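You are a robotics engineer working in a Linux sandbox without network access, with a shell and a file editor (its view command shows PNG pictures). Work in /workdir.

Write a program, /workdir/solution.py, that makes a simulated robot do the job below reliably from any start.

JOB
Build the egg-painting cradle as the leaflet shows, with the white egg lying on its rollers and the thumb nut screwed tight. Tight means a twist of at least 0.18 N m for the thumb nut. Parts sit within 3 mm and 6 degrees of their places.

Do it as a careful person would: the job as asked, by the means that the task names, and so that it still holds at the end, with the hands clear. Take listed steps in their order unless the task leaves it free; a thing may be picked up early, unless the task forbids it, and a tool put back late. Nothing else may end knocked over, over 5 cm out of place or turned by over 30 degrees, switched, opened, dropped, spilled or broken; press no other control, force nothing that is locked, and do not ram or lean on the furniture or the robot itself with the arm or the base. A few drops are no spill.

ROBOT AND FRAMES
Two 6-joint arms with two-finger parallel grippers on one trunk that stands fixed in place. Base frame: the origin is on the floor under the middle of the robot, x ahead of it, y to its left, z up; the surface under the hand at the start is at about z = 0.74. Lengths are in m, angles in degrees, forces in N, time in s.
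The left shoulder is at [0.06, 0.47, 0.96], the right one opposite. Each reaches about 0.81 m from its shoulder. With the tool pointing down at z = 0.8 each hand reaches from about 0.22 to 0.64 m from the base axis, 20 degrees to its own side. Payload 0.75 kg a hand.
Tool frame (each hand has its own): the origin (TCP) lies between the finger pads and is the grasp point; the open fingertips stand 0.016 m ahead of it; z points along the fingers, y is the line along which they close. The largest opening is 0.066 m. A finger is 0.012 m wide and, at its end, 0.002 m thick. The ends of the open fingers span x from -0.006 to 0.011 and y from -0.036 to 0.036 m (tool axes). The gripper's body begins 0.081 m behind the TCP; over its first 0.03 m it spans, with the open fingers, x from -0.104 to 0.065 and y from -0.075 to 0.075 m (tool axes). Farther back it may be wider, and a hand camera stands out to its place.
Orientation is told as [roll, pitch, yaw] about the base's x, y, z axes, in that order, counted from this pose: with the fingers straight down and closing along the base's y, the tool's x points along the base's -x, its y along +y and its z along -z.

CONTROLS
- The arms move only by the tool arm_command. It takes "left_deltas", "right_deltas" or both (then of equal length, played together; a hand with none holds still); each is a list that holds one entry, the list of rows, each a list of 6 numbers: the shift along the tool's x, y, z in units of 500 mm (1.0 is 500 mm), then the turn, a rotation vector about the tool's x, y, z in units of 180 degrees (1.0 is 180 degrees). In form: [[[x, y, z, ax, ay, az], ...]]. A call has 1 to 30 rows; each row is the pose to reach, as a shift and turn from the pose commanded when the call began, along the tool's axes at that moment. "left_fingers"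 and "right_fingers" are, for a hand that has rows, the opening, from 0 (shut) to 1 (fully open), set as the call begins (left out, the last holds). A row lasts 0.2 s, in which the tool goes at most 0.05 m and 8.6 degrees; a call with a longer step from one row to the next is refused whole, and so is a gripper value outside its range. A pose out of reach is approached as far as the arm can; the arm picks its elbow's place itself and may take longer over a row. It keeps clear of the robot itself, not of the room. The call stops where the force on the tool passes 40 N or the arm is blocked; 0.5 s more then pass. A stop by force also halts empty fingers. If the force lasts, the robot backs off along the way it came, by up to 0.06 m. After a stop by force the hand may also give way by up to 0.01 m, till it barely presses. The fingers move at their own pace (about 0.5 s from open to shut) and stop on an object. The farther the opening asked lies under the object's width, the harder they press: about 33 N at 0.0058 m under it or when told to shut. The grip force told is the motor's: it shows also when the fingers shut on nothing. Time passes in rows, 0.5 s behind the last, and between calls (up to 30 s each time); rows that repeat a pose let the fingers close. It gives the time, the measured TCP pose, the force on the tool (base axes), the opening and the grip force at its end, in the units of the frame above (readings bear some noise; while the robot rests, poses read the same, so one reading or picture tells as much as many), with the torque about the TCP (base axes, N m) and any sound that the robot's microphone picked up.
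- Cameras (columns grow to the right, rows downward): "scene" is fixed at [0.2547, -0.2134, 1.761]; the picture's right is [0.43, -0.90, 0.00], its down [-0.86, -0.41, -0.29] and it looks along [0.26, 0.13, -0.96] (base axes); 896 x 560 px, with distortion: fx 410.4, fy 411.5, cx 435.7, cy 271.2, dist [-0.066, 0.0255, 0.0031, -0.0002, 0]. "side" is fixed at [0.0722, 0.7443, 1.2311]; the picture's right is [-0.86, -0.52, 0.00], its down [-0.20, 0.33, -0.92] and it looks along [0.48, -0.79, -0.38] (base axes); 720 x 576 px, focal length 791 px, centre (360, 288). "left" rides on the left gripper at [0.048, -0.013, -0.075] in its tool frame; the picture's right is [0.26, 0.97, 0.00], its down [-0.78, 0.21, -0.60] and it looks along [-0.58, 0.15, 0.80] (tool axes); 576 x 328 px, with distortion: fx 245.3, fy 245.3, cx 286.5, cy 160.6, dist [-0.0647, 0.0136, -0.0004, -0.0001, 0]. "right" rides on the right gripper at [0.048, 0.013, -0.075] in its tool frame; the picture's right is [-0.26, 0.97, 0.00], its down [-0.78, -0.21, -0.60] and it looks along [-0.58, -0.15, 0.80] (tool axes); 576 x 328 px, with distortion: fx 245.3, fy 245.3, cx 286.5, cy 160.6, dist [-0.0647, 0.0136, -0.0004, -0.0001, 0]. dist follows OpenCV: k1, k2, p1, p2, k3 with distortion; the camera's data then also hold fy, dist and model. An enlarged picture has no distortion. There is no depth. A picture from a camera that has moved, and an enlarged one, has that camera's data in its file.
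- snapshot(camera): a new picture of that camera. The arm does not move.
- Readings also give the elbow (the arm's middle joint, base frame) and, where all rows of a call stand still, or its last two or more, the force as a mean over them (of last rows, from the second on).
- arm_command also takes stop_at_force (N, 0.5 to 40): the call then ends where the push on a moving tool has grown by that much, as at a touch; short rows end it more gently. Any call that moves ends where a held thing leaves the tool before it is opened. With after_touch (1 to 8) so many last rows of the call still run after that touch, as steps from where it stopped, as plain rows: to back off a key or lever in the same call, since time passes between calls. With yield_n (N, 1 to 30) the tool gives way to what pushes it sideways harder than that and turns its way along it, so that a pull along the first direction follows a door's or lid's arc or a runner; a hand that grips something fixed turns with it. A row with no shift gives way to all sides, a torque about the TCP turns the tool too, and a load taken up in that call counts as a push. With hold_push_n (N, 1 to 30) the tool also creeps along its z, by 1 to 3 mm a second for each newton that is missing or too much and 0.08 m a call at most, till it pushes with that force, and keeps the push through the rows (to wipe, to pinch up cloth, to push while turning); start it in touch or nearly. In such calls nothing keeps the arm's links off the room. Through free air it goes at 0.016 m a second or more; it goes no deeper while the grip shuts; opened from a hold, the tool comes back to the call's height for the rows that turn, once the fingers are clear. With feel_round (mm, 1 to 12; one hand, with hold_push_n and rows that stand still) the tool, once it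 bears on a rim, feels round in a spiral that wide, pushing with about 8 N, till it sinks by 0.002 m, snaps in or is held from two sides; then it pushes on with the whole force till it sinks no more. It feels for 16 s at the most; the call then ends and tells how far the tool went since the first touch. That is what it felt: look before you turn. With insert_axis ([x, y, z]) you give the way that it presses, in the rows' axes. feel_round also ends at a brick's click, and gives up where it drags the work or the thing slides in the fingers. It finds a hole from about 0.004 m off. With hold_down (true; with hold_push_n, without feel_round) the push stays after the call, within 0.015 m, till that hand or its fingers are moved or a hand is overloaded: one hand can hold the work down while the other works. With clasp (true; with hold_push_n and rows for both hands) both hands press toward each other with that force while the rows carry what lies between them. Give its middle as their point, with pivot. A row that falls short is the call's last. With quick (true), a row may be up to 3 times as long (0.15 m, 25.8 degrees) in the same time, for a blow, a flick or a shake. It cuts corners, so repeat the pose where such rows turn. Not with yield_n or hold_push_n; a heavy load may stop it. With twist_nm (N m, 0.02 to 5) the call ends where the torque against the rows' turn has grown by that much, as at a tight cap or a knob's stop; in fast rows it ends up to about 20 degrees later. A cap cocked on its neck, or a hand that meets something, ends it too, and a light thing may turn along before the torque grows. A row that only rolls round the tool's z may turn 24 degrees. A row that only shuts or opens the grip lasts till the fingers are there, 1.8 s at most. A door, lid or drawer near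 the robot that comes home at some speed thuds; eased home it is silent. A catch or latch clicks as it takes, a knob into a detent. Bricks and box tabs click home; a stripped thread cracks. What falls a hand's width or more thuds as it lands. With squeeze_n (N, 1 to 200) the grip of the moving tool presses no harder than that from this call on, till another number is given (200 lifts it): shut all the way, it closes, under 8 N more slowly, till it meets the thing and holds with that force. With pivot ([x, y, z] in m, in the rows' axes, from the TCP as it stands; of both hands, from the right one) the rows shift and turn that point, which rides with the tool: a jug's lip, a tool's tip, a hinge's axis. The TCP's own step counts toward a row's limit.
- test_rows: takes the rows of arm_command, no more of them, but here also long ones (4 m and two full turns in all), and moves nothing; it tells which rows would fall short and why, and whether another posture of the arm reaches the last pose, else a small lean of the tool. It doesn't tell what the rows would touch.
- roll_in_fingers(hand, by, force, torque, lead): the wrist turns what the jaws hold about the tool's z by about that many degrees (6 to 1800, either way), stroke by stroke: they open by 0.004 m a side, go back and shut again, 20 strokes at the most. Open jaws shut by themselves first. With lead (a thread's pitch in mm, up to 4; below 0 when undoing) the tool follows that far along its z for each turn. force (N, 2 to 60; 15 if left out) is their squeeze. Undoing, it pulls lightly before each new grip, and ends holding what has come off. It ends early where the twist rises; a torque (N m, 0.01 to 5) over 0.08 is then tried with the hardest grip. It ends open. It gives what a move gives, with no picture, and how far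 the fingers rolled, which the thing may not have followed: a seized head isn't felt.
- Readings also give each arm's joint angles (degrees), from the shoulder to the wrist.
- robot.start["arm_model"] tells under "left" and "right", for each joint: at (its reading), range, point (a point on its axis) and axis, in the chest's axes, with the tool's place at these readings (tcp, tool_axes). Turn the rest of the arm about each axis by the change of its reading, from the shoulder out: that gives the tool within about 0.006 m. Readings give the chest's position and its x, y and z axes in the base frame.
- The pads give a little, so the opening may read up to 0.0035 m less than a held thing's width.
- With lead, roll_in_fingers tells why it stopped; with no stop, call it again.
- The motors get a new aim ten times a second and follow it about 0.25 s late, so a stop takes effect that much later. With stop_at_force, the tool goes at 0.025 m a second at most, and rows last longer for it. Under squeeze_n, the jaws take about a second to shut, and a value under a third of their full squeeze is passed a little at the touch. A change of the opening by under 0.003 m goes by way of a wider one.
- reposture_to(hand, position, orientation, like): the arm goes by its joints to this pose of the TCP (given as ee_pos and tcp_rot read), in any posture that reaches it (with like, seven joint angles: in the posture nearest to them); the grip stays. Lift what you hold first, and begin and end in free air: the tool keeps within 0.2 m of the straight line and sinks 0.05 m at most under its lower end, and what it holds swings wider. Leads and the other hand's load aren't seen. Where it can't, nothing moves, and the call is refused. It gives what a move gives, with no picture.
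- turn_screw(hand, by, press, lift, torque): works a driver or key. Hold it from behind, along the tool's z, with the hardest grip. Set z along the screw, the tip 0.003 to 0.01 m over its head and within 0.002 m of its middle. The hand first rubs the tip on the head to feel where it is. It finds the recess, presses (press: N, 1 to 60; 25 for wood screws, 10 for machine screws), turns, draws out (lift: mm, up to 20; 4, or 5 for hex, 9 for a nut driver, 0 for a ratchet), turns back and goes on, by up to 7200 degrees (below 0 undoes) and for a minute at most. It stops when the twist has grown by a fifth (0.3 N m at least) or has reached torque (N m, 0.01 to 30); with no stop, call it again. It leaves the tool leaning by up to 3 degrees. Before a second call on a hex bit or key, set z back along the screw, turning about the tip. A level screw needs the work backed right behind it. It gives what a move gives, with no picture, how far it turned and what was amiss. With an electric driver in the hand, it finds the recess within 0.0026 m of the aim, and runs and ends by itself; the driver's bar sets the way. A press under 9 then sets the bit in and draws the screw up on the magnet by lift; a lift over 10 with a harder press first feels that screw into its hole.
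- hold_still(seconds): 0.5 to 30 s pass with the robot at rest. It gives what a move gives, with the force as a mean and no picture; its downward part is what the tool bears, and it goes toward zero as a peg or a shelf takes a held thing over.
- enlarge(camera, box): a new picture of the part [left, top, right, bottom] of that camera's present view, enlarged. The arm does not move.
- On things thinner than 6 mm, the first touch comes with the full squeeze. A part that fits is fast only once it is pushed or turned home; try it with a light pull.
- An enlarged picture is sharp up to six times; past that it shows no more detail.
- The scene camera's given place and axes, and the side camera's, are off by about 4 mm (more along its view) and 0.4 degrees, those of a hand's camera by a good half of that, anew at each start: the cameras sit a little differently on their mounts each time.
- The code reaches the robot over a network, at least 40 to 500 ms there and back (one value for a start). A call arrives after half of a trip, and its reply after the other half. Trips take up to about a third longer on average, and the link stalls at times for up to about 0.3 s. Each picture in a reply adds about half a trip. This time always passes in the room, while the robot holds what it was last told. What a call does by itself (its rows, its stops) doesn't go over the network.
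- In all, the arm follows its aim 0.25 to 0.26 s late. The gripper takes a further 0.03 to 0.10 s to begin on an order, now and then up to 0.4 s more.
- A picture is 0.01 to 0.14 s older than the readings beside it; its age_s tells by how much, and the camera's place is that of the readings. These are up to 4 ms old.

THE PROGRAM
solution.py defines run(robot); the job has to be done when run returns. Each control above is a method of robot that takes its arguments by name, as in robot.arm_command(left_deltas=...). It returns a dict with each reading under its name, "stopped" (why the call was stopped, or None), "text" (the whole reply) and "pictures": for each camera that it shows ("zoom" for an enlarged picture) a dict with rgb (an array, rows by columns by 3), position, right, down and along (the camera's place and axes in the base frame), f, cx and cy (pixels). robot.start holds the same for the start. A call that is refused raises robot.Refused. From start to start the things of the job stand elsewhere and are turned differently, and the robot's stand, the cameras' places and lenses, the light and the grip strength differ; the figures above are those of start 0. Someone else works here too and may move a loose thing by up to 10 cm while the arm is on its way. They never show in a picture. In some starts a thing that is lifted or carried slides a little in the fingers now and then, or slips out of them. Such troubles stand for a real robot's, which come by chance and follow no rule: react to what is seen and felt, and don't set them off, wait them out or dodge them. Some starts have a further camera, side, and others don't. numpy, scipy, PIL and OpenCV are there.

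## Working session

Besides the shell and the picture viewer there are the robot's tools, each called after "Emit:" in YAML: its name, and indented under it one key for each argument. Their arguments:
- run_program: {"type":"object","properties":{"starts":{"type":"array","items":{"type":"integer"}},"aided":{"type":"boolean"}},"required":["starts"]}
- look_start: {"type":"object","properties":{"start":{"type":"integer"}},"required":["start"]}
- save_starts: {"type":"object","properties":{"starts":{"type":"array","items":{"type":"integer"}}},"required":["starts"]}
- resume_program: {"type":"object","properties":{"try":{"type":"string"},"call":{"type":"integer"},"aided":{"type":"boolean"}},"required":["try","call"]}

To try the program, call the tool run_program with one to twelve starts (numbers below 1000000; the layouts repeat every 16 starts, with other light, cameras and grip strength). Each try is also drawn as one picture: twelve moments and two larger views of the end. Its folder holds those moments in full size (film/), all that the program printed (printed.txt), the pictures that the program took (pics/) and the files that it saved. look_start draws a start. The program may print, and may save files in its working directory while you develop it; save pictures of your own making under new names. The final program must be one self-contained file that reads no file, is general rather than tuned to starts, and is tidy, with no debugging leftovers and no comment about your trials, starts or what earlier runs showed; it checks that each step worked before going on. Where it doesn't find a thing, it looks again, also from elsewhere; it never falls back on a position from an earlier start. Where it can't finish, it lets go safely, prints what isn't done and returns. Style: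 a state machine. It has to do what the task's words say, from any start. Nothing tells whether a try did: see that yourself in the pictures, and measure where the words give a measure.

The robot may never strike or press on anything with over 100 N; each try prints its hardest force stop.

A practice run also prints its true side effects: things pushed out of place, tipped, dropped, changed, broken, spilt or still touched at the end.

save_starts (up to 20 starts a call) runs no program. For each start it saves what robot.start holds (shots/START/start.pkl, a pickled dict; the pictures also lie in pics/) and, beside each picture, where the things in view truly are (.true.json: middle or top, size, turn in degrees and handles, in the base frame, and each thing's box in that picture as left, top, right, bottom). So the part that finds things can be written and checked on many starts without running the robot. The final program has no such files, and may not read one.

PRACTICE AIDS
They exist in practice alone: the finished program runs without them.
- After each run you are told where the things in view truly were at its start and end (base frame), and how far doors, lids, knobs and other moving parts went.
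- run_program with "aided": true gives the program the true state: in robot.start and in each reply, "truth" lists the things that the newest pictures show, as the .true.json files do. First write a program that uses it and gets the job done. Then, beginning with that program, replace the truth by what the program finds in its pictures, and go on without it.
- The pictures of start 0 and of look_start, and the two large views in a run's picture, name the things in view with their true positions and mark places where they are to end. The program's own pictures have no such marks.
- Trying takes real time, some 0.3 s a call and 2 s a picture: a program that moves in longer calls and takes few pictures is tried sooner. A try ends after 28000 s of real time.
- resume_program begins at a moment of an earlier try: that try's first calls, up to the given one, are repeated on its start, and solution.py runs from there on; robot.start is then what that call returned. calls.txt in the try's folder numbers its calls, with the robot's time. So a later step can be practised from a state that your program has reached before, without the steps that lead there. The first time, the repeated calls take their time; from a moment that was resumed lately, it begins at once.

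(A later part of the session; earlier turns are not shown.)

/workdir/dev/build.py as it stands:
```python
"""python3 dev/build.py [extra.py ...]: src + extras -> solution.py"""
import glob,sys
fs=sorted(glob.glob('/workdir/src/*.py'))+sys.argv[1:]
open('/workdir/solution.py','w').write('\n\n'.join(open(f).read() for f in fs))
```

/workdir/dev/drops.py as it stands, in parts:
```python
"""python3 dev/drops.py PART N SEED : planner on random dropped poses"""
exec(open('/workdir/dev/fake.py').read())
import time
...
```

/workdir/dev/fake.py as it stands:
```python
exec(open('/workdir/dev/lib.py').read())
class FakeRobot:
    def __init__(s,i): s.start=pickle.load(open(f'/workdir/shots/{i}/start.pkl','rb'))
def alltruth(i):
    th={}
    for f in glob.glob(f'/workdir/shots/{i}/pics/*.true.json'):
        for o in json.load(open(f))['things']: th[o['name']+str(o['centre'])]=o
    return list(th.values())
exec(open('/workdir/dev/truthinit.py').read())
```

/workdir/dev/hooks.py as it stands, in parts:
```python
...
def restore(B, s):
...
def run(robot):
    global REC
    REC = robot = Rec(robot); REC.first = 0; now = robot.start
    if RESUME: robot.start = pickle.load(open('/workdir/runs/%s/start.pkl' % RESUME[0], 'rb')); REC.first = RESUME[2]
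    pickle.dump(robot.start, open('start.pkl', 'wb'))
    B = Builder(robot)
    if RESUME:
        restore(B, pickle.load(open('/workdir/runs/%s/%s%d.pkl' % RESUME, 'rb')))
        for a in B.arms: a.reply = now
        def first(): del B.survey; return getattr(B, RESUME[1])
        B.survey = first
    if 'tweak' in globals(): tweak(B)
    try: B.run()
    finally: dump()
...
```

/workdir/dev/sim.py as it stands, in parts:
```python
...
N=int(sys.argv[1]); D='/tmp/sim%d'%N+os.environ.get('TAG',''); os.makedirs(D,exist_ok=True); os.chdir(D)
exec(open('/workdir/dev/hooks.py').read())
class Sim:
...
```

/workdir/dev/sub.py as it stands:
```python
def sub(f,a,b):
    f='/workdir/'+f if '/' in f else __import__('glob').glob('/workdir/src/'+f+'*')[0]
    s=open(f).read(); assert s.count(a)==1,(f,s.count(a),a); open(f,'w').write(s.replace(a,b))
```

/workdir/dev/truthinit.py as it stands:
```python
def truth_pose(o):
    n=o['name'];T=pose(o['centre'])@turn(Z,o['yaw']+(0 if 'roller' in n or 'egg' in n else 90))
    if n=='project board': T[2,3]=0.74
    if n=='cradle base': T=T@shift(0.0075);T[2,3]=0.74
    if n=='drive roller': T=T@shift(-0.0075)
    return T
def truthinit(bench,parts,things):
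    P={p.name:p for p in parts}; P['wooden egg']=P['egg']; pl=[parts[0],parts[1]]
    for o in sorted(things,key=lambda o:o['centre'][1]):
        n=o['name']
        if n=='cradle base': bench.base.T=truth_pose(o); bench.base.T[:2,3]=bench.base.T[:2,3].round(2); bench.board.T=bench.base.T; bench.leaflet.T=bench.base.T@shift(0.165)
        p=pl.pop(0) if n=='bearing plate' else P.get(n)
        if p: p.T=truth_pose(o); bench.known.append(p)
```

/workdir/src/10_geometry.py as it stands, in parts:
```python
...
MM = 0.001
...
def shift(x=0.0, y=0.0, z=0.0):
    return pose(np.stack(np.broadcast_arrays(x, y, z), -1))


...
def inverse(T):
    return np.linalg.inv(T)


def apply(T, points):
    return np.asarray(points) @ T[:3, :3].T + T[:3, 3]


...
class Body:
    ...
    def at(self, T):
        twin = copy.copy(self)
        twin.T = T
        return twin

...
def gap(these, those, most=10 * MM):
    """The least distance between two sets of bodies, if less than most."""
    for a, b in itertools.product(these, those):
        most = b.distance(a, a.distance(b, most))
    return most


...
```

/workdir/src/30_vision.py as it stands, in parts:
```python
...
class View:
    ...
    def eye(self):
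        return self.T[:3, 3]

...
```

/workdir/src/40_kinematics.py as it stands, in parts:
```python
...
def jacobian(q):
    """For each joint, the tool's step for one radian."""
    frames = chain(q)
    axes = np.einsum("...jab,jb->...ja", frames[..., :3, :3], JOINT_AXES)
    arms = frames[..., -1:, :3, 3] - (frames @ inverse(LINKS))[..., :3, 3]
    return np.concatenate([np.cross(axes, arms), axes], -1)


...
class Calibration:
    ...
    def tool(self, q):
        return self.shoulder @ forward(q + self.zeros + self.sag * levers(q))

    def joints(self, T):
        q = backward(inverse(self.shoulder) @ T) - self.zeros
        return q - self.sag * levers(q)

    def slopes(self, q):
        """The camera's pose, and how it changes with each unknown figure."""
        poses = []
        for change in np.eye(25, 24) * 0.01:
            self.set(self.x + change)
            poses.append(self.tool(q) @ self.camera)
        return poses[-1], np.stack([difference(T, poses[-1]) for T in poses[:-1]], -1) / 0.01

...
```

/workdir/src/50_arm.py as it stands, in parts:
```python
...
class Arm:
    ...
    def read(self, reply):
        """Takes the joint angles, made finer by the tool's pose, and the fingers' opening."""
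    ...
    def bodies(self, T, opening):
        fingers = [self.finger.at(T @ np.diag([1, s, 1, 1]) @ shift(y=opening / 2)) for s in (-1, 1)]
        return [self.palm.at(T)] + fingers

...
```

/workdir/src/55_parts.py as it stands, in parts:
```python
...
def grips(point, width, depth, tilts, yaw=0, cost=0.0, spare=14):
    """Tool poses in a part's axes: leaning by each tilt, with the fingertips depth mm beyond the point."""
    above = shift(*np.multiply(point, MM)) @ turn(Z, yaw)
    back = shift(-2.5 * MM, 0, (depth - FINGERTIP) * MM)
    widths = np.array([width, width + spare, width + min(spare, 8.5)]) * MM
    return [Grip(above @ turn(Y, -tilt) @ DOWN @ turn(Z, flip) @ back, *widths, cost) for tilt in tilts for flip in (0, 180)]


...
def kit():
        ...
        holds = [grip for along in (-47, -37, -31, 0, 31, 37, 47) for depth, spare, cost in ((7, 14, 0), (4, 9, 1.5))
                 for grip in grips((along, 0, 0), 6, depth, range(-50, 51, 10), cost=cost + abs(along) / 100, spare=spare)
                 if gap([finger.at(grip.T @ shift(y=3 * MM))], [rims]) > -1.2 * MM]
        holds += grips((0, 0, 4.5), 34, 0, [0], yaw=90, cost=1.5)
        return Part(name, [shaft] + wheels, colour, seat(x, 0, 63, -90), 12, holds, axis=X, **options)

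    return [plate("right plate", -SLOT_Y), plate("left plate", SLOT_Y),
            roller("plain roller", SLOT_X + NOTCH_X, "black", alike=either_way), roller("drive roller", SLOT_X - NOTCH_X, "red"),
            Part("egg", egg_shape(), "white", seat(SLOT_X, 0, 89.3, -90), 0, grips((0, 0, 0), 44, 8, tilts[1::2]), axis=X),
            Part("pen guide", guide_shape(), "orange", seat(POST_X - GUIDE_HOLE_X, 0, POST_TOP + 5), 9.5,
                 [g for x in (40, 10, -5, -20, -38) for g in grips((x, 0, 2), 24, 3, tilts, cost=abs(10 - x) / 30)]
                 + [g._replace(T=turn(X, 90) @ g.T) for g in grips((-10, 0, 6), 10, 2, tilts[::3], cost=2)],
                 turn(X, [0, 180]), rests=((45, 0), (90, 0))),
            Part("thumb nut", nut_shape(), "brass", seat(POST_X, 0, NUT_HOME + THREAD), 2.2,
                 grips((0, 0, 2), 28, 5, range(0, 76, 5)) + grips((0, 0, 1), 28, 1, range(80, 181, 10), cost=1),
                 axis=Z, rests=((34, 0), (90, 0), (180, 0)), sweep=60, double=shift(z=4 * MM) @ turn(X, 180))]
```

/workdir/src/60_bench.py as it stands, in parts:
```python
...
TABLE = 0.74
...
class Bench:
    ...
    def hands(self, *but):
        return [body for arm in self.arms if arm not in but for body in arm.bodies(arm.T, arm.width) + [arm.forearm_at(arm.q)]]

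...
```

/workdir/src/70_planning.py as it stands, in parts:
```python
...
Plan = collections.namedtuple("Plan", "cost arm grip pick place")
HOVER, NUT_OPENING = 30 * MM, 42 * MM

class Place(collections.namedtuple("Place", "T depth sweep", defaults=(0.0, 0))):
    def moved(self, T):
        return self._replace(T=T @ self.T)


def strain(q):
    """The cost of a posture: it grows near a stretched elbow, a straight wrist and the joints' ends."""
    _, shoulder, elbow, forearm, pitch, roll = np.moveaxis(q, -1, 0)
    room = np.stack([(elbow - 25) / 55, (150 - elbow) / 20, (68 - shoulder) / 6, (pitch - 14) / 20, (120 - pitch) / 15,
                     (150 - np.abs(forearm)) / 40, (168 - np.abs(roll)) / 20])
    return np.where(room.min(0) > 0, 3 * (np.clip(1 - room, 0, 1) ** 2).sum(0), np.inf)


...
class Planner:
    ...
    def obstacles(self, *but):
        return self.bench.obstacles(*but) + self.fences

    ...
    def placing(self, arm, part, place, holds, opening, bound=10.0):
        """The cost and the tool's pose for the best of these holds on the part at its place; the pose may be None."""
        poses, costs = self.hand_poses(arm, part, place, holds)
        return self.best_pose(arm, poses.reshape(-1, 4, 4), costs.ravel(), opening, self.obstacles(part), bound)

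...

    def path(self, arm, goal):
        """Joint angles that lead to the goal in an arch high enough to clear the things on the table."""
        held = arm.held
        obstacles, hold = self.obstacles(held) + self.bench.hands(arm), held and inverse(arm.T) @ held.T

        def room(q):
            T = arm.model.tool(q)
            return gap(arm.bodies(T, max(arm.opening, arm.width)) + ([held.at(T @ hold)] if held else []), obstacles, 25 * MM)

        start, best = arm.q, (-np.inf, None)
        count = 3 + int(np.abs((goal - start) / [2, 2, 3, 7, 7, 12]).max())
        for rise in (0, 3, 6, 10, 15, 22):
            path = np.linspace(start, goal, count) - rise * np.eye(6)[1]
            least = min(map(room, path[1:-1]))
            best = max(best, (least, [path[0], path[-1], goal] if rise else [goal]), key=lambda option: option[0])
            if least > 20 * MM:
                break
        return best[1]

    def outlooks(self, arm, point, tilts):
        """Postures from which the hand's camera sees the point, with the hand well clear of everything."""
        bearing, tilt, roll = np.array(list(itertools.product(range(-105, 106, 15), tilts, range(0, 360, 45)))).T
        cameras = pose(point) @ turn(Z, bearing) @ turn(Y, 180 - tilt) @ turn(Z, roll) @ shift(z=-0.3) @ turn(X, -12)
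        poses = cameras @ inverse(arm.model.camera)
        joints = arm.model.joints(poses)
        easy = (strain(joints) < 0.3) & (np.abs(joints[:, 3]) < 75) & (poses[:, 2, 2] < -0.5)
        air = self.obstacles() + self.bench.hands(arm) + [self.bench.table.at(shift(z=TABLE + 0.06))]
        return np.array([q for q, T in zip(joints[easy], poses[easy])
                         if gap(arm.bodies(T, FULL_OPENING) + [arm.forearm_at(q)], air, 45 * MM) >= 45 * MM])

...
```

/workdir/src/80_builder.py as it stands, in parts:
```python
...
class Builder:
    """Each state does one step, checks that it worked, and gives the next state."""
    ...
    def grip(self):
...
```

```bash
cd /workdir && python3 - <<'E'
exec(open('/workdir/dev/sub.py').read())
s=open('/workdir/src/70_planning.py').read()
a=s.index('    def path(self, arm, goal):'); b=s.index('    def outlooks(')
s=s[:a]+'''    def room(self, arm, q):
        """How near the hand and what it holds would come to other things, if nearer than they should on their way."""
        T, held = arm.model.tool(q), arm.held
        load = [held.at(T @ inverse(arm.T) @ held.T)] if held else []
        return gap(arm.bodies(T, max(arm.opening, arm.width)) + load, self.obstacles(held) + self.bench.hands(arm), LEEWAY)

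    def path(self, arm, goal):
        """Joint angles that lead to the goal: low with a load if that can be, else in an arch that clears everything."""
        count = 3 + int(np.abs((goal - arm.q) / [2, 2, 3, 7, 7, 12]).max())
        direct, best = np.linspace(arm.q, goal, count), (-np.inf, None)
        if arm.held:
            cost, path = min((self.low_path(arm, direct, bulge) for bulge in (0, 0.06, 0.12)), key=lambda option: option[0])
            if cost < np.inf:
                return [*path, goal]
        for rise in (0, 3, 6, 10, 15, 22):
            path = direct - rise * np.eye(6)[1]
            least = min(self.room(arm, q) for q in path[1:-1])
            best = max(best, (least, [path[0], path[-1], goal] if rise else [goal]), key=lambda option: option[0])
            if least >= LEEWAY:
                break
        return best[1]

    def low_path(self, arm, direct, bulge):
        """A cost and a path that bends toward the robot and keeps the held part so low that it can't fall far."""
        hold, ends = apply(inverse(arm.T), arm.held.position), direct[[0, -1]]
        start, end = (apply(T, hold) for T in arm.model.tool(ends))
        way = np.linspace(0, 1, max(len(direct), 3 + int((np.linalg.norm(end - start) + 2 * bulge) / LEEWAY)))[:, None]
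        postures, track = ends[0] + way * (ends[1] - ends[0]), start + way * (end - start) - bulge * np.sin(np.pi * way) * X
        needs = np.min([np.minimum(self.room(arm, q) - MM + 0.2 * np.linalg.norm(track - point, axis=1), LEEWAY)
                        for q, point in zip(ends, (start, end))], axis=0)
        for q, point, need in list(zip(postures, track, needs))[1:-1]:
            point[2] = TABLE + 25 * MM
            while point[2] < TABLE + 0.25 and self.room(arm, arm.model.reaching(q, hold, point)) < need:
                point[2] += 10 * MM
        track[:, 2] = (track[:, 2] - 25 * MM * np.maximum(np.abs(way - way.T) * (len(way) - 1) - 1, 0)).max(1)
        path = np.array([arm.model.reaching(q, hold, point) for q, point in zip(postures, track)])
        if strain(path).max() == np.inf or any(self.room(arm, q) < 0.7 * need for q, need in zip(path, needs)):
            return np.inf, None
        return np.linalg.norm(np.diff(track, axis=0), axis=1) @ (track[1:, 2] - TABLE) ** 2, path

'''+s[b:]
s=s.replace("HOVER, NUT_OPENING = 30 * MM, 42 * MM","HOVER, LEEWAY, NUT_OPENING = 30 * MM, 20 * MM, 42 * MM")
open('/workdir/src/70_planning.py','w').write(s)
sub('40','''    def slopes(self, q):''','''    def reaching(self, q, hold, point):
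        """The posture, with the wrist as in q, that brings a point of the tool to one of the room."""
        for _ in range(5):
            T, J = self.tool(q), jacobian(q)[:3]
            J = J[:, :3] + np.cross(J[:, 3:], T[:3, :3] @ hold)
            q = q + np.pad(np.degrees(np.linalg.solve(J @ J.T + 3e-4 * np.eye(3), J @ (point - apply(T, hold)))), (0, 3))
        return q

    def slopes(self, q):''')
sub('55','''0, grips((0, 0, 0), 44, 8, tilts[1::2]), axis=X),''','''0,
                 grips((0, 0, 0), 44, 8, tilts[1::2]) + grips((0, 0, 0), 58, 8, [0], yaw=90, cost=3, spare=8), axis=X),''')
E
cat > dev/carries.py <<'E'
"""python3 dev/carries.py RUN...: plans the carries of saved 'carry' states again"""
exec(open('/workdir/dev/fake.py').read())
import os,time; os.makedirs('/tmp/rp',exist_ok=True); os.chdir('/tmp/rp'); exec(open('/workdir/dev/hooks.py').read())
for r in sys.argv[1:]:
    d='/workdir/runs/'+r.replace('_','_start'); R=FakeRobot(0); R.start=pickle.load(open(d+'/start.pkl','rb')); out=[]
    for f in sorted(glob.glob(d+'/carry*.pkl'),key=lambda f:int(f.split('carry')[-1][:-4])):
        B=Builder(R); restore(B,pickle.load(open(f,'rb'))); a,p=B.arm,B.part; hold=inverse(p.T)@a.T
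        place=B.plan.place.moved(B.bench.base.T); T=B.planner.placing(a,p,place,[hold],B.plan.grip.parting)[1]
        if T is None: out.append('-'); continue
        goal=a.model.joints(shift(z=place.depth+.022)@T); t=time.time(); path=np.array([a.q]+B.planner.path(a,goal)); t=time.time()-t
        fine=np.concatenate([np.linspace(x,y,4 if len(path)>5 else 12) for x,y in zip(path,path[1:])]); P=(a.model.tool(fine)@inverse(hold))[:,:3,3]; ds=np.linalg.norm(np.diff(P,axis=0),axis=1)
        out.append('%s%s z%.0f/%.0f L%.0f r%.0f %.0fs'%(p.name.split()[0][:3],'' if len(path)>5 else '(ARCH)',(ds@(P[1:,2]-TABLE))/ds.sum()*1e3,(P[:,2].max()-TABLE)*1e3,ds.sum()*100,min(B.planner.room(a,q) for q in fine)*1e3,t))
    print(r,*out,sep=' | ')
E
export OPENBLAS_NUM_THREADS=1; python3 dev/carries.py 026_81 026_84 026_86 026_90 024_64 024_67 024_71 & python3 dev/carries.py 026_92 026_93 026_94 026_95 024_72 024_73 024_75; wait
```

```text
026_92 | rig z72/85 L35 r18 5s | rig z71/85 L36 r18 5s | lef z80/85 L20 r20 4s | pla z61/105 L40 r4 4s | dri z79/115 L44 r14 7s | egg z73/115 L30 r6 4s | pen z115/175 L27 r13 10s | thu z128/175 L26 r20 9s
026_93 | rig z83/85 L35 r18 8s | lef z80/85 L20 r19 4s | pla z76/115 L45 r4 7s | dri z77/105 L22 r13 4s | - | egg z79/115 L47 r7 9s | pen z114/175 L28 r13 8s | - | pen z113/175 L28 r14 9s | thu z107/175 L36 r19 6s
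026_94 | rig z81/85 L14 r19 4s | rig z85/85 L18 r19 7s | lef z80/85 L20 r20 6s | pla z80/115 L34 r4 6s | dri z84/105 L17 r13 3s | egg z81/115 L40 r7 7s | pen z118/175 L27 r13 10s | thu z116/175 L33 r19 7s
026_95 | rig z75/85 L29 r18 5s | rig z82/95 L35 r20 6s | lef z80/85 L19 r20 4s | pla z81/115 L35 r4 5s | dri z65/105 L34 r13 3s | egg z85/115 L22 r7 4s | pen z116/175 L28 r13 7s | thu z90/175 L40 r19 6s
024_72 | rig z82/85 L14 r20 3s | rig z84/85 L18 r15 5s | lef z80/85 L20 r20 4s | pla z86/115 L38 r4 5s | dri z77/105 L38 r11 4s | egg z85/115 L36 r9 6s | pen z118/175 L27 r13 7s | thu z91/175 L45 r19 6s
024_73 | rig z83/85 L35 r17 5s | lef z80/85 L19 r20 4s | pla z86/115 L37 r4 5s | dri z66/105 L49 r11 5s | egg z93/115 L17 r7 3s | pen z116/175 L27 r12 7s | thu z134/175 L24 r20 5s
024_75 | rig z67/75 L31 r14 4s | rig z73/85 L25 r20 4s | lef z79/85 L19 r20 4s | lef(ARCH) z81/86 L1 r20 2s | pla z80/105 L22 r4 3s | dri z67/115 L52 r14 6s | egg z50/55 L38 r20 3s | egg z72/115 L32 r8 3s | pen z117/175 L27 r13 7s | thu z106/175 L32 r20 5s
026_81 | rig z82/85 L35 r17 6s | lef z80/85 L19 r19 4s | pla z77/105 L38 r4 5s | dri z67/115 L37 r14 4s | egg z83/115 L39 r7 7s | pen z114/175 L28 r13 9s | thu z119/175 L29 r20 7s
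026_84 | rig z83/85 L35 r17 8s | lef z80/85 L19 r20 5s | pla z96/115 L28 r4 8s | dri z69/105 L42 r13 7s | egg z69/115 L45 r7 6s | pen z115/175 L28 r13 11s | thu z83/175 L48 r20 8s
026_86 | rig z81/85 L14 r18 5s | rig z85/85 L18 r18 5s | lef z80/85 L24 r19 6s | pla z82/105 L36 r4 6s | pla z87/115 L37 r4 6s | dri z70/105 L37 r13 6s | dri z107/115 L18 r0 5s | egg z88/115 L22 r5 5s | pen z117/175 L27 r13 9s | thu z91/175 L40 r20 6s
026_90 | rig z83/85 L35 r18 6s | lef z80/85 L20 r20 4s | pla z87/115 L37 r4 5s | dri z60/105 L44 r13 5s | egg z81/115 L24 r7 4s | pen z117/175 L27 r13 7s | thu z120/175 L31 r20 5s
024_64 | rig z83/85 L35 r20 5s | lef z80/85 L19 r20 3s | pla z93/115 L28 r4 5s | dri z70/105 L46 r13 5s | egg z78/115 L40 r6 5s | pen z114/175 L28 r14 7s | thu z90/175 L42 r20 7s
024_67 | rig z83/85 L35 r20 6s | lef z80/85 L19 r20 4s | pla z87/115 L37 r4 5s | dri z65/105 L42 r13 6s | egg z90/115 L31 r8 5s | pen z117/175 L27 r13 7s | thu z92/175 L44 r20 6s
024_71 | rig z83/85 L35 r17 5s | rig(ARCH) z80/83 L1 r20 2s | lef z80/85 L20 r18 3s | pla z74/115 L56 r20 6s | pla z70/105 L30 r4 3s | dri z78/105 L21 r13 2s | egg z78/115 L40 r7 5s | pen z115/175 L28 r14 9s | thu z96/175 L39 r20 5s
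```

```bash
cd /workdir && cat dev/b.sh && sh dev/b.sh && wc -l solution.py src/*
```

```text
# sh dev/b.sh [RUNDIR STATE CALL]  (extra experiment code: EXP=file)
cd /workdir; echo > /tmp/resume.py; [ -n "$1" ] && echo "RESUME = ('$1', '$2', $3)" > /tmp/resume.py
python3 dev/build.py dev/hooks.py dev/truthinit.py /tmp/resume.py $EXP
  1898 solution.py
    19 src/00_head.py
   198 src/10_geometry.py
    97 src/20_shapes.py
   210 src/30_vision.py
   108 src/40_kinematics.py
   135 src/50_arm.py
    94 src/55_parts.py
    69 src/58_search.py
   166 src/60_bench.py
   197 src/70_planning.py
   436 src/80_builder.py
  3627 total
```

```bash
cd /workdir && cat src/70_planning*
```

```text
# ---------------------------------------------------------------- choosing grips and paths

Plan = collections.namedtuple("Plan", "cost arm grip pick place")
HOVER, LEEWAY, NUT_OPENING = 30 * MM, 20 * MM, 42 * MM


class Place(collections.namedtuple("Place", "T depth sweep", defaults=(0.0, 0))):
    def moved(self, T):
        return self._replace(T=T @ self.T)


def strain(q):
    """The cost of a posture: it grows near a stretched elbow, a straight wrist and the joints' ends."""
    _, shoulder, elbow, forearm, pitch, roll = np.moveaxis(q, -1, 0)
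    room = np.stack([(elbow - 25) / 55, (150 - elbow) / 20, (68 - shoulder) / 6, (pitch - 14) / 20, (120 - pitch) / 15,
                     (150 - np.abs(forearm)) / 40, (168 - np.abs(roll)) / 20])
    return np.where(room.min(0) > 0, 3 * (np.clip(1 - room, 0, 1) ** 2).sum(0), np.inf)


def drawn_back(T, distance):
    """The tool's pose moved as steeply upward as it can go without a finger nearing what lies between them."""
    way = unit(Z - T[2, 1] * T[:3, 1] - 0.3 * T[:3, 2])
    return shift(*(distance * way)) @ T


class Planner:
    def __init__(self, bench):
        self.bench, self.fences = bench, [Body("fence", [solid]) for solid in fence_shape()]

    def obstacles(self, *but):
        return self.bench.obstacles(*but) + self.fences

    def tightness(self, arm, T, opening, obstacles):
        """The cost of the open hand's nearness to things at T and on the way to it."""
        hands = [b for d in (0, 12 * MM, HOVER) for b in arm.bodies(drawn_back(T, d), opening)]
        tips = gap(hands[1:3], obstacles, 3 * MM)
        rest = gap(hands[:1] + hands[3:], obstacles, 10 * MM) if tips > 0.7 * MM else 0
        return (1 - tips / (3 * MM)) ** 2 + 3 * (1 - rest / (10 * MM)) ** 2 if rest > 2 * MM else np.inf

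    def best_pose(self, arm, poses, costs, opening, obstacles, bound):
        best = bound, None
        for k in np.argsort(costs):
            if costs[k] >= best[0]:
                break
            cost = costs[k] + self.tightness(arm, poses[k], opening, obstacles)
            if cost < best[0]:
                best = cost, poses[k]
        return best

    def hand_poses(self, arm, part, place, holds):
        """For each hold and each alike turn of the part at its place: the tool's pose and its cost before obstacles."""
        poses = place.T @ part.alike @ np.array(holds)[:, None]
        costs = np.full(poses.shape[:2], np.inf)
        corners = np.vstack([solid.corners for solid in arm.palm.solids])
        clear = (poses[..., 2, 2] < -0.15) & ((poses[..., 2, :3] @ corners.T).min(-1) + poses[..., 2, 3] > TABLE + 2 * MM)
        if clear.any():
            costs[clear] = strain(arm.model.joints(poses[clear]))
        costs = np.max([np.roll(costs, k, 1) for k in range(1 + place.sweep // ALIKE_STEP)], axis=0)
        return poses, costs + (1 + poses[..., 2, 2]) + 1.5 * poses[..., 2, 1] ** 2

    def placing(self, arm, part, place, holds, opening, bound=10.0):
        """The cost and the tool's pose for the best of these holds on the part at its place; the pose may be None."""
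        poses, costs = self.hand_poses(arm, part, place, holds)
        return self.best_pose(arm, poses.reshape(-1, 4, 4), costs.ravel(), opening, self.obstacles(part), bound)

    def transfer(self, part, start, place, bound=12.0):
        """The cheapest way to take the part from the pose start to a place in one grip, or None."""
        obstacles, holds, best = self.obstacles(part), [grip.T for grip in part.grips], None
        for arm in self.bench.arms:
            (picks, pick_costs), (ends, end_costs) = (self.hand_poses(arm, part, at, holds) for at in (Place(start), place))
            least = pick_costs.min(1) + end_costs.min(1) + [grip.cost for grip in part.grips]
            for k in np.argsort(least):
                if least[k] >= bound - 0.1:
                    break
                grip = part.grips[k]
                second, end = self.best_pose(arm, ends[k], end_costs[k], grip.parting, obstacles,
                                             bound - grip.cost - pick_costs[k].min())
                if end is not None:
                    first, pick = self.best_pose(arm, picks[k], pick_costs[k], grip.opening, obstacles, bound - grip.cost - second)
                    if pick is not None:
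                        bound = first + second + grip.cost
                        best = Plan(bound, arm, grip, pick, place)
        return best

    def resting_places(self, part):
        """Where the part can be set down for a while: in a free slot, or on a clear patch of the table."""
        bench = self.bench
        if part.name.endswith("plate"):
            slot = bench.base.T @ shift(y=-2 * part.seat[1, 3]) @ part.seat
            if gap([part.at(slot)], [other for other in bench.known if other is not part]) > 0:
                yield Place(slot, part.depth)
        for x, y in itertools.product((0.32, 0.4), (0, 0.15, -0.15, 0.38, -0.4)):
            for rest in part.rests:
                poses = shift(x, y, TABLE - apply(rest, part.cloud)[:, 2].min()) @ turn(Z, np.arange(0, 360, 45)) @ rest
                if gap([part.at(T) for T in poses], bench.obstacles(bench.table, part), 8 * MM) >= 8 * MM:
                    yield from map(Place, poses)

    def relay(self, part, seat):
        """A first move for a part that no single grip takes to its seat: to where a second one can, or else may."""
        bound, best = 30.0, None
        for place in itertools.islice(self.resting_places(part), 50):
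            first = None if part.is_at(place.T, 30, 30) else self.transfer(part, part.T, place, min(bound, 12.0))
            if first:
                second = self.transfer(part, place.T, seat, min(bound - first.cost, 12.0))
                cost = first.cost + (second.cost if second else 15)
                if cost < bound:
                    bound, best = cost, first
            if bound < 3:
                break
        return best

    def screwing(self, nut):
        """The arm that is to turn the nut, its hold at the start of a stroke, and the stroke's angle."""
        holds, bound, best = [grip.T for grip in grips((0, 0, 3), 28, 5, range(0, 58, 3))], 10.0, None
        for arm, (stroke, cost) in itertools.product(self.bench.arms, ((90, 0), (70, 0.35), (50, 0.65), (40, 0.95))):
            more, T = self.placing(arm, nut, Place(nut.T, 0, stroke), holds, NUT_OPENING, bound - cost)
            if T is not None:
                bound, best = cost + more, (arm, inverse(nut.T) @ T, stroke)
        if not best:
            raise Trouble("no hand can turn it")
        return best

    def pressing(self, arm, others):
        """A pose in which the shut fingertips rest on the base, clear of the other bodies, or None."""
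        poses = self.bench.base.T @ np.array([grip.T for x in (-55, -15, 35) for yaw in range(0, 360, 20)
                                              for grip in grips((x, -74 * arm.sign, BASE_TOP), 0, 0, range(0, 51, 10), yaw)])
        costs = strain(arm.model.joints(poses)) + 3 * (1 + poses[:, 2, 2])
        T = self.best_pose(arm, shift(z=8 * MM) @ poses, costs, 4 * MM, self.obstacles() + others, 10.0)[1]
        return None if T is None else shift(z=-8 * MM + 5.5 * MM * abs(T[2, 0])) @ T

    def room(self, arm, q):
        """How near the hand and what it holds would come to other things, if nearer than they should on their way."""
        T, held = arm.model.tool(q), arm.held
        load = [held.at(T @ inverse(arm.T) @ held.T)] if held else []
        return gap(arm.bodies(T, max(arm.opening, arm.width)) + load, self.obstacles(held) + self.bench.hands(arm), LEEWAY)

    def path(self, arm, goal):
        """Joint angles that lead to the goal: low with a load if that can be, else in an arch that clears everything."""
        count = 3 + int(np.abs((goal - arm.q) / [2, 2, 3, 7, 7, 12]).max())
        direct, best = np.linspace(arm.q, goal, count), (-np.inf, None)
        if arm.held:
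            cost, path = min((self.low_path(arm, direct, bulge) for bulge in (0, 0.06, 0.12)), key=lambda option: option[0])
            if cost < np.inf:
                return [*path, goal]
        for rise in (0, 3, 6, 10, 15, 22):
            path = direct - rise * np.eye(6)[1]
            least = min(self.room(arm, q) for q in path[1:-1])
            best = max(best, (least, [path[0], path[-1], goal] if rise else [goal]), key=lambda option: option[0])
            if least >= LEEWAY:
                break
        return best[1]

    def low_path(self, arm, direct, bulge):
        """A cost and a path that bends toward the robot and keeps the held part so low that it can't fall far."""
        hold, ends = apply(inverse(arm.T), arm.held.position), direct[[0, -1]]
        start, end = (apply(T, hold) for T in arm.model.tool(ends))
        way = np.linspace(0, 1, max(len(direct), 3 + int((np.linalg.norm(end - start) + 2 * bulge) / LEEWAY)))[:, None]
        postures, track = ends[0] + way * (ends[1] - ends[0]), start + way * (end - start) - bulge * np.sin(np.pi * way) * X
        needs = np.min([np.minimum(self.room(arm, q) - MM + 0.2 * np.linalg.norm(track - point, axis=1), LEEWAY)
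                        for q, point in zip(ends, (start, end))], axis=0)
        for q, point, need in list(zip(postures, track, needs))[1:-1]:
            point[2] = TABLE + 25 * MM
            while point[2] < TABLE + 0.25 and self.room(arm, arm.model.reaching(q, hold, point)) < need:
                point[2] += 10 * MM
        track[:, 2] = (track[:, 2] - 25 * MM * np.maximum(np.abs(way - way.T) * (len(way) - 1) - 1, 0)).max(1)
        path = np.array([arm.model.reaching(q, hold, point) for q, point in zip(postures, track)])
        if strain(path).max() == np.inf or any(self.room(arm, q) < 0.7 * need for q, need in zip(path, needs)):
            return np.inf, None
        return np.linalg.norm(np.diff(track, axis=0), axis=1) @ (track[1:, 2] - TABLE) ** 2, path

    def outlooks(self, arm, point, tilts):
        """Postures from which the hand's camera sees the point, with the hand well clear of everything."""
        bearing, tilt, roll = np.array(list(itertools.product(range(-105, 106, 15), tilts, range(0, 360, 45)))).T
        cameras = pose(point) @ turn(Z, bearing) @ turn(Y, 180 - tilt) @ turn(Z, roll) @ shift(z=-0.3) @ turn(X, -12)
        poses = cameras @ inverse(arm.model.camera)
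        joints = arm.model.joints(poses)
        easy = (strain(joints) < 0.3) & (np.abs(joints[:, 3]) < 75) & (poses[:, 2, 2] < -0.5)
        air = self.obstacles() + self.bench.hands(arm) + [self.bench.table.at(shift(z=TABLE + 0.06))]
        return np.array([q for q, T in zip(joints[easy], poses[easy])
                         if gap(arm.bodies(T, FULL_OPENING) + [arm.forearm_at(q)], air, 45 * MM) >= 45 * MM])

    def varied_outlooks(self, arm, point, count):
        joints = self.outlooks(arm, point, (15, 45))
        chosen = sorted(joints, key=lambda q: np.abs(q[3:] - [0, 70, 0]).sum())[:1]
        while 0 < len(chosen) < count:
            apart = np.linalg.norm((joints - np.array(chosen)[:, None]) * [2, 2, 2, 1.5, 2, 1], axis=2).min(0)
            chosen.append(joints[apart.argmax()])
        return chosen[:1] + sorted(chosen[1:], key=lambda q: q[5])

    def watching_posture(self, arm, part, other_eye):
        """Where the hand sees most of the part, and across the other eye's line of sight."""
        def merit(q):
            eye = (arm.model.tool(q) @ arm.model.camera)[:3, 3]
            across = np.linalg.norm(np.cross(unit(eye - part.position), unit(other_eye - part.position)))
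            return self.bench.exposure(part, eye, arm) + across - np.abs(q - arm.q).sum() / 1500

        return max(self.outlooks(arm, part.position, (55, 70)), key=merit, default=None)
```

Emit:
run_program:
  starts: [112,114,117,120,123,124]

```text
start 112: the program ran to its end; ended at 2055 s after 1140 calls; force stops 0; side effects: none; picture: runs/029_start112/film.png
truly, at the start (base frame, m): bearing plate middle [0.59, 0.245, 0.777], turned -90.0 degrees; bearing plate middle [0.59, 0.185, 0.777], turned -90.0 degrees; plain roller middle [0.625, -0.16, 0.763], turned -90.0 degrees; drive roller middle [0.578, -0.286, 0.751], turned -171.0 degrees; wooden egg middle [0.508, 0.274, 0.768], turned -43.0 degrees; pen guide middle [0.485, -0.13, 0.751], turned -90.0 degrees; thumb nut middle [0.361, -0.219, 0.747], turned -100.0 degrees; cradle base middle [0.533, 0.03, 0.815], turned -90.0 degrees; project board middle [0.54, 0.03, 0.754], turned -90.0 degrees
truly, at the end (base frame, m): bearing plate middle [0.51, 0.081, 0.784], turned -86.0 degrees; bearing plate middle [0.517, -0.019, 0.784], turned -86.0 degrees; plain roller middle [0.531, 0.032, 0.804], turned -86.0 degrees; drive roller middle [0.497, 0.023, 0.804], turned -86.0 degrees; wooden egg middle [0.514, 0.03, 0.83], turned -84.0 degrees; pen guide middle [0.55, 0.034, 0.871], turned -86.0 degrees; thumb nut middle [0.56, 0.035, 0.883], turned -148.0 degrees; egg-shaped soap middle [0.47, 0.69, 0.749], turned -170.0 degrees
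drive roller: the right arm stopped: stopped in row 9 (right hand): the held thing left the tool; the commanded pose is now the measured one
pen guide: the fingers missed it
pen guide: the right arm stopped: stopped in row 19 (right hand): the held thing left the tool; the commanded pose is now the measured one
thumb nut: the cradle has slid
Not done: the right plate isn't in its place

start 114: the program ran to its end; ended at 1884 s after 1055 calls; force stops 0; side effects: none; picture: runs/029_start114/film.png
truly, at the start (base frame, m): bearing plate middle [0.54, 0.245, 0.777], turned -90.0 degrees; bearing plate middle [0.54, 0.185, 0.777], turned -90.0 degrees; plain roller middle [0.467, -0.272, 0.751], turned -169.0 degrees; drive roller middle [0.523, -0.168, 0.763], turned -90.0 degrees; wooden egg middle [0.498, 0.307, 0.768], turned -178.0 degrees; pen guide middle [0.435, -0.13, 0.751], turned -90.0 degrees; thumb nut middle [0.376, -0.184, 0.753], turned -122.0 degrees; cradle base middle [0.482, 0.03, 0.815], turned -90.0 degrees; project board middle [0.49, 0.03, 0.754], turned -90.0 degrees
truly, at the end (base frame, m): bearing plate middle [0.471, 0.078, 0.784], turned -87.0 degrees; bearing plate middle [0.476, -0.022, 0.784], turned -87.0 degrees; plain roller middle [0.491, 0.029, 0.804], turned -87.0 degrees; drive roller middle [0.457, 0.02, 0.804], turned -87.0 degrees; wooden egg middle [0.474, 0.027, 0.83], turned -87.0 degrees; pen guide middle [0.511, 0.029, 0.871], turned -86.0 degrees; thumb nut middle [0.52, 0.03, 0.883], turned -57.0 degrees; egg-shaped soap middle [0.42, 0.69, 0.749], turned -170.0 degrees
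pen guide: it doesn't go in
pen guide: it doesn't go in
Done: the cradle is built and its nut took 0.25 N m.

start 117: the program ran to its end; ended at 1201 s after 606 calls; force stops 0; side effects: none; picture: runs/029_start117/film.png
truly, at the start (base frame, m): bearing plate middle [0.54, 0.145, 0.777], turned -90.0 degrees; bearing plate middle [0.54, 0.085, 0.777], turned -90.0 degrees; plain roller middle [0.465, -0.338, 0.757], turned 120.0 degrees; drive roller middle [0.59, -0.363, 0.751], turned 16.0 degrees; wooden egg middle [0.577, 0.191, 0.768], turned 167.0 degrees; pen guide middle [0.435, -0.23, 0.751], turned -90.0 degrees; thumb nut middle [0.383, -0.323, 0.753], turned -20.0 degrees; cradle base middle [0.483, -0.07, 0.815], turned -90.0 degrees; project board middle [0.49, -0.07, 0.754], turned -90.0 degrees; egg cradle leaflet middle [0.734, -0.023, 0.873], turned -90.0 degrees
truly, at the end (base frame, m): bearing plate middle [0.473, -0.02, 0.784], turned -89.0 degrees; bearing plate middle [0.474, -0.12, 0.784], turned -90.0 degrees; plain roller middle [0.491, -0.069, 0.804], turned -90.0 degrees; drive roller middle [0.552, -0.724, 0.751], turned -2.0 degrees; wooden egg middle [0.575, 0.192, 0.768], turned 168.0 degrees; pen guide middle [0.435, -0.23, 0.751], turned -90.0 degrees; thumb nut middle [0.383, -0.323, 0.753], turned -20.0 degrees; egg-shaped soap middle [0.42, 0.59, 0.749], turned -170.0 degrees
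plain roller: it isn't to be found
drive roller: the right arm stopped: stopped in row 9 (right hand): the held thing left the tool; the commanded pose is now the measured one
drive roller: it isn't to be found
drive roller: it isn't to be found
drive roller: it isn't to be found
drive roller: it isn't to be found
drive roller: it isn't to be found
drive roller: it isn't to be found
drive roller: it isn't to be found
drive roller: it isn't to be found
drive roller: it isn't to be found
Not done: the drive roller isn't in its place; the egg isn't in its place; the pen guide isn't in its place; the thumb nut isn't in its place; the thumb nut isn't tight

start 120: the program ran to its end; ended at 1928 s after 954 calls; force stops 0; side effects: none; picture: runs/029_start120/film.png
truly, at the start (base frame, m): bearing plate middle [0.54, 0.195, 0.777], turned -90.0 degrees; bearing plate middle [0.54, 0.135, 0.777], turned -90.0 degrees; plain roller middle [0.575, -0.21, 0.763], turned -90.0 degrees; drive roller middle [0.523, -0.218, 0.763], turned -90.0 degrees; wooden egg middle [0.605, 0.252, 0.768], turned 163.0 degrees; pen guide middle [0.435, -0.18, 0.751], turned -90.0 degrees; thumb nut middle [0.625, -0.344, 0.747], turned -176.0 degrees; cradle base middle [0.483, -0.02, 0.815], turned -90.0 degrees; project board middle [0.49, -0.02, 0.754], turned -90.0 degrees
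truly, at the end (base frame, m): bearing plate middle [0.473, 0.029, 0.784], turned -94.0 degrees; bearing plate middle [0.466, -0.07, 0.784], turned -94.0 degrees; plain roller middle [0.487, -0.021, 0.804], turned 86.0 degrees; drive roller middle [0.452, -0.026, 0.804], turned -94.0 degrees; wooden egg middle [0.47, -0.021, 0.83], turned -95.0 degrees; pen guide middle [0.507, -0.024, 0.871], turned -94.0 degrees; thumb nut middle [0.516, -0.024, 0.883], turned -126.0 degrees; egg-shaped soap middle [0.42, 0.64, 0.749], turned -170.0 degrees
thumb nut: it isn't where it was
Done: the cradle is built and its nut took 0.34 N m.

start 123: the program ran to its end; ended at 1967 s after 937 calls; force stops 0; side effects: none; picture: runs/029_start123/film.png
truly, at the start (base frame, m): bearing plate middle [0.59, 0.145, 0.777], turned -90.0 degrees; bearing plate middle [0.59, 0.085, 0.777], turned -90.0 degrees; plain roller middle [0.391, -0.129, 0.751], turned 120.0 degrees; drive roller middle [0.63, -0.442, 0.751], turned 27.0 degrees; wooden egg middle [0.526, 0.278, 0.762], turned 53.0 degrees; pen guide middle [0.485, -0.23, 0.751], turned -90.0 degrees; thumb nut middle [0.45, -0.288, 0.753], turned 47.0 degrees; cradle base middle [0.533, -0.07, 0.815], turned -90.0 degrees; project board middle [0.54, -0.07, 0.754], turned -90.0 degrees
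truly, at the end (base frame, m): bearing plate middle [0.518, -0.026, 0.784], turned -89.0 degrees; bearing plate middle [0.521, -0.126, 0.784], turned -89.0 degrees; plain roller middle [0.537, -0.075, 0.804], turned -89.0 degrees; drive roller middle [0.502, -0.083, 0.804], turned -89.0 degrees; wooden egg middle [0.519, -0.075, 0.83], turned -88.0 degrees; pen guide middle [0.556, -0.075, 0.871], turned -89.0 degrees; thumb nut middle [0.567, -0.075, 0.883], turned 97.0 degrees; egg-shaped soap middle [0.47, 0.59, 0.749], turned -170.0 degrees
Done: the cradle is built and its nut took 0.44 N m.

start 124: the program ran to its end; ended at 2284 s after 1185 calls; force stops 0; side effects: none; picture: runs/029_start124/film.png
truly, at the start (base frame, m): bearing plate middle [0.64, 0.195, 0.777], turned -90.0 degrees; bearing plate middle [0.64, 0.135, 0.777], turned -90.0 degrees; plain roller middle [0.438, -0.253, 0.751], turned 169.0 degrees; drive roller middle [0.54, -0.35, 0.751], turned 20.0 degrees; wooden egg middle [0.318, 0.038, 0.762], turned -46.0 degrees; pen guide middle [0.535, -0.18, 0.751], turned -90.0 degrees; thumb nut middle [0.486, -0.128, 0.753], turned 135.0 degrees; egg-shaped soap middle [0.52, 0.64, 0.749], turned -170.0 degrees; cradle base middle [0.583, -0.02, 0.815], turned -90.0 degrees; project board middle [0.59, -0.02, 0.754], turned -90.0 degrees
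truly, at the end (base frame, m): bearing plate middle [0.575, 0.032, 0.784], turned -90.0 degrees; bearing plate middle [0.576, -0.068, 0.784], turned 90.0 degrees; plain roller middle [0.593, -0.017, 0.804], turned 90.0 degrees; drive roller middle [0.558, -0.025, 0.804], turned -90.0 degrees; wooden egg middle [0.575, -0.017, 0.83], turned -92.0 degrees; pen guide middle [0.612, -0.018, 0.871], turned -89.0 degrees; thumb nut middle [0.623, -0.018, 0.883], turned 77.0 degrees; egg-shaped soap middle [0.52, 0.64, 0.749], turned -170.0 degrees
thumb nut: the cradle has slid
Done: the cradle is built and its nut took 0.29 N m.
```

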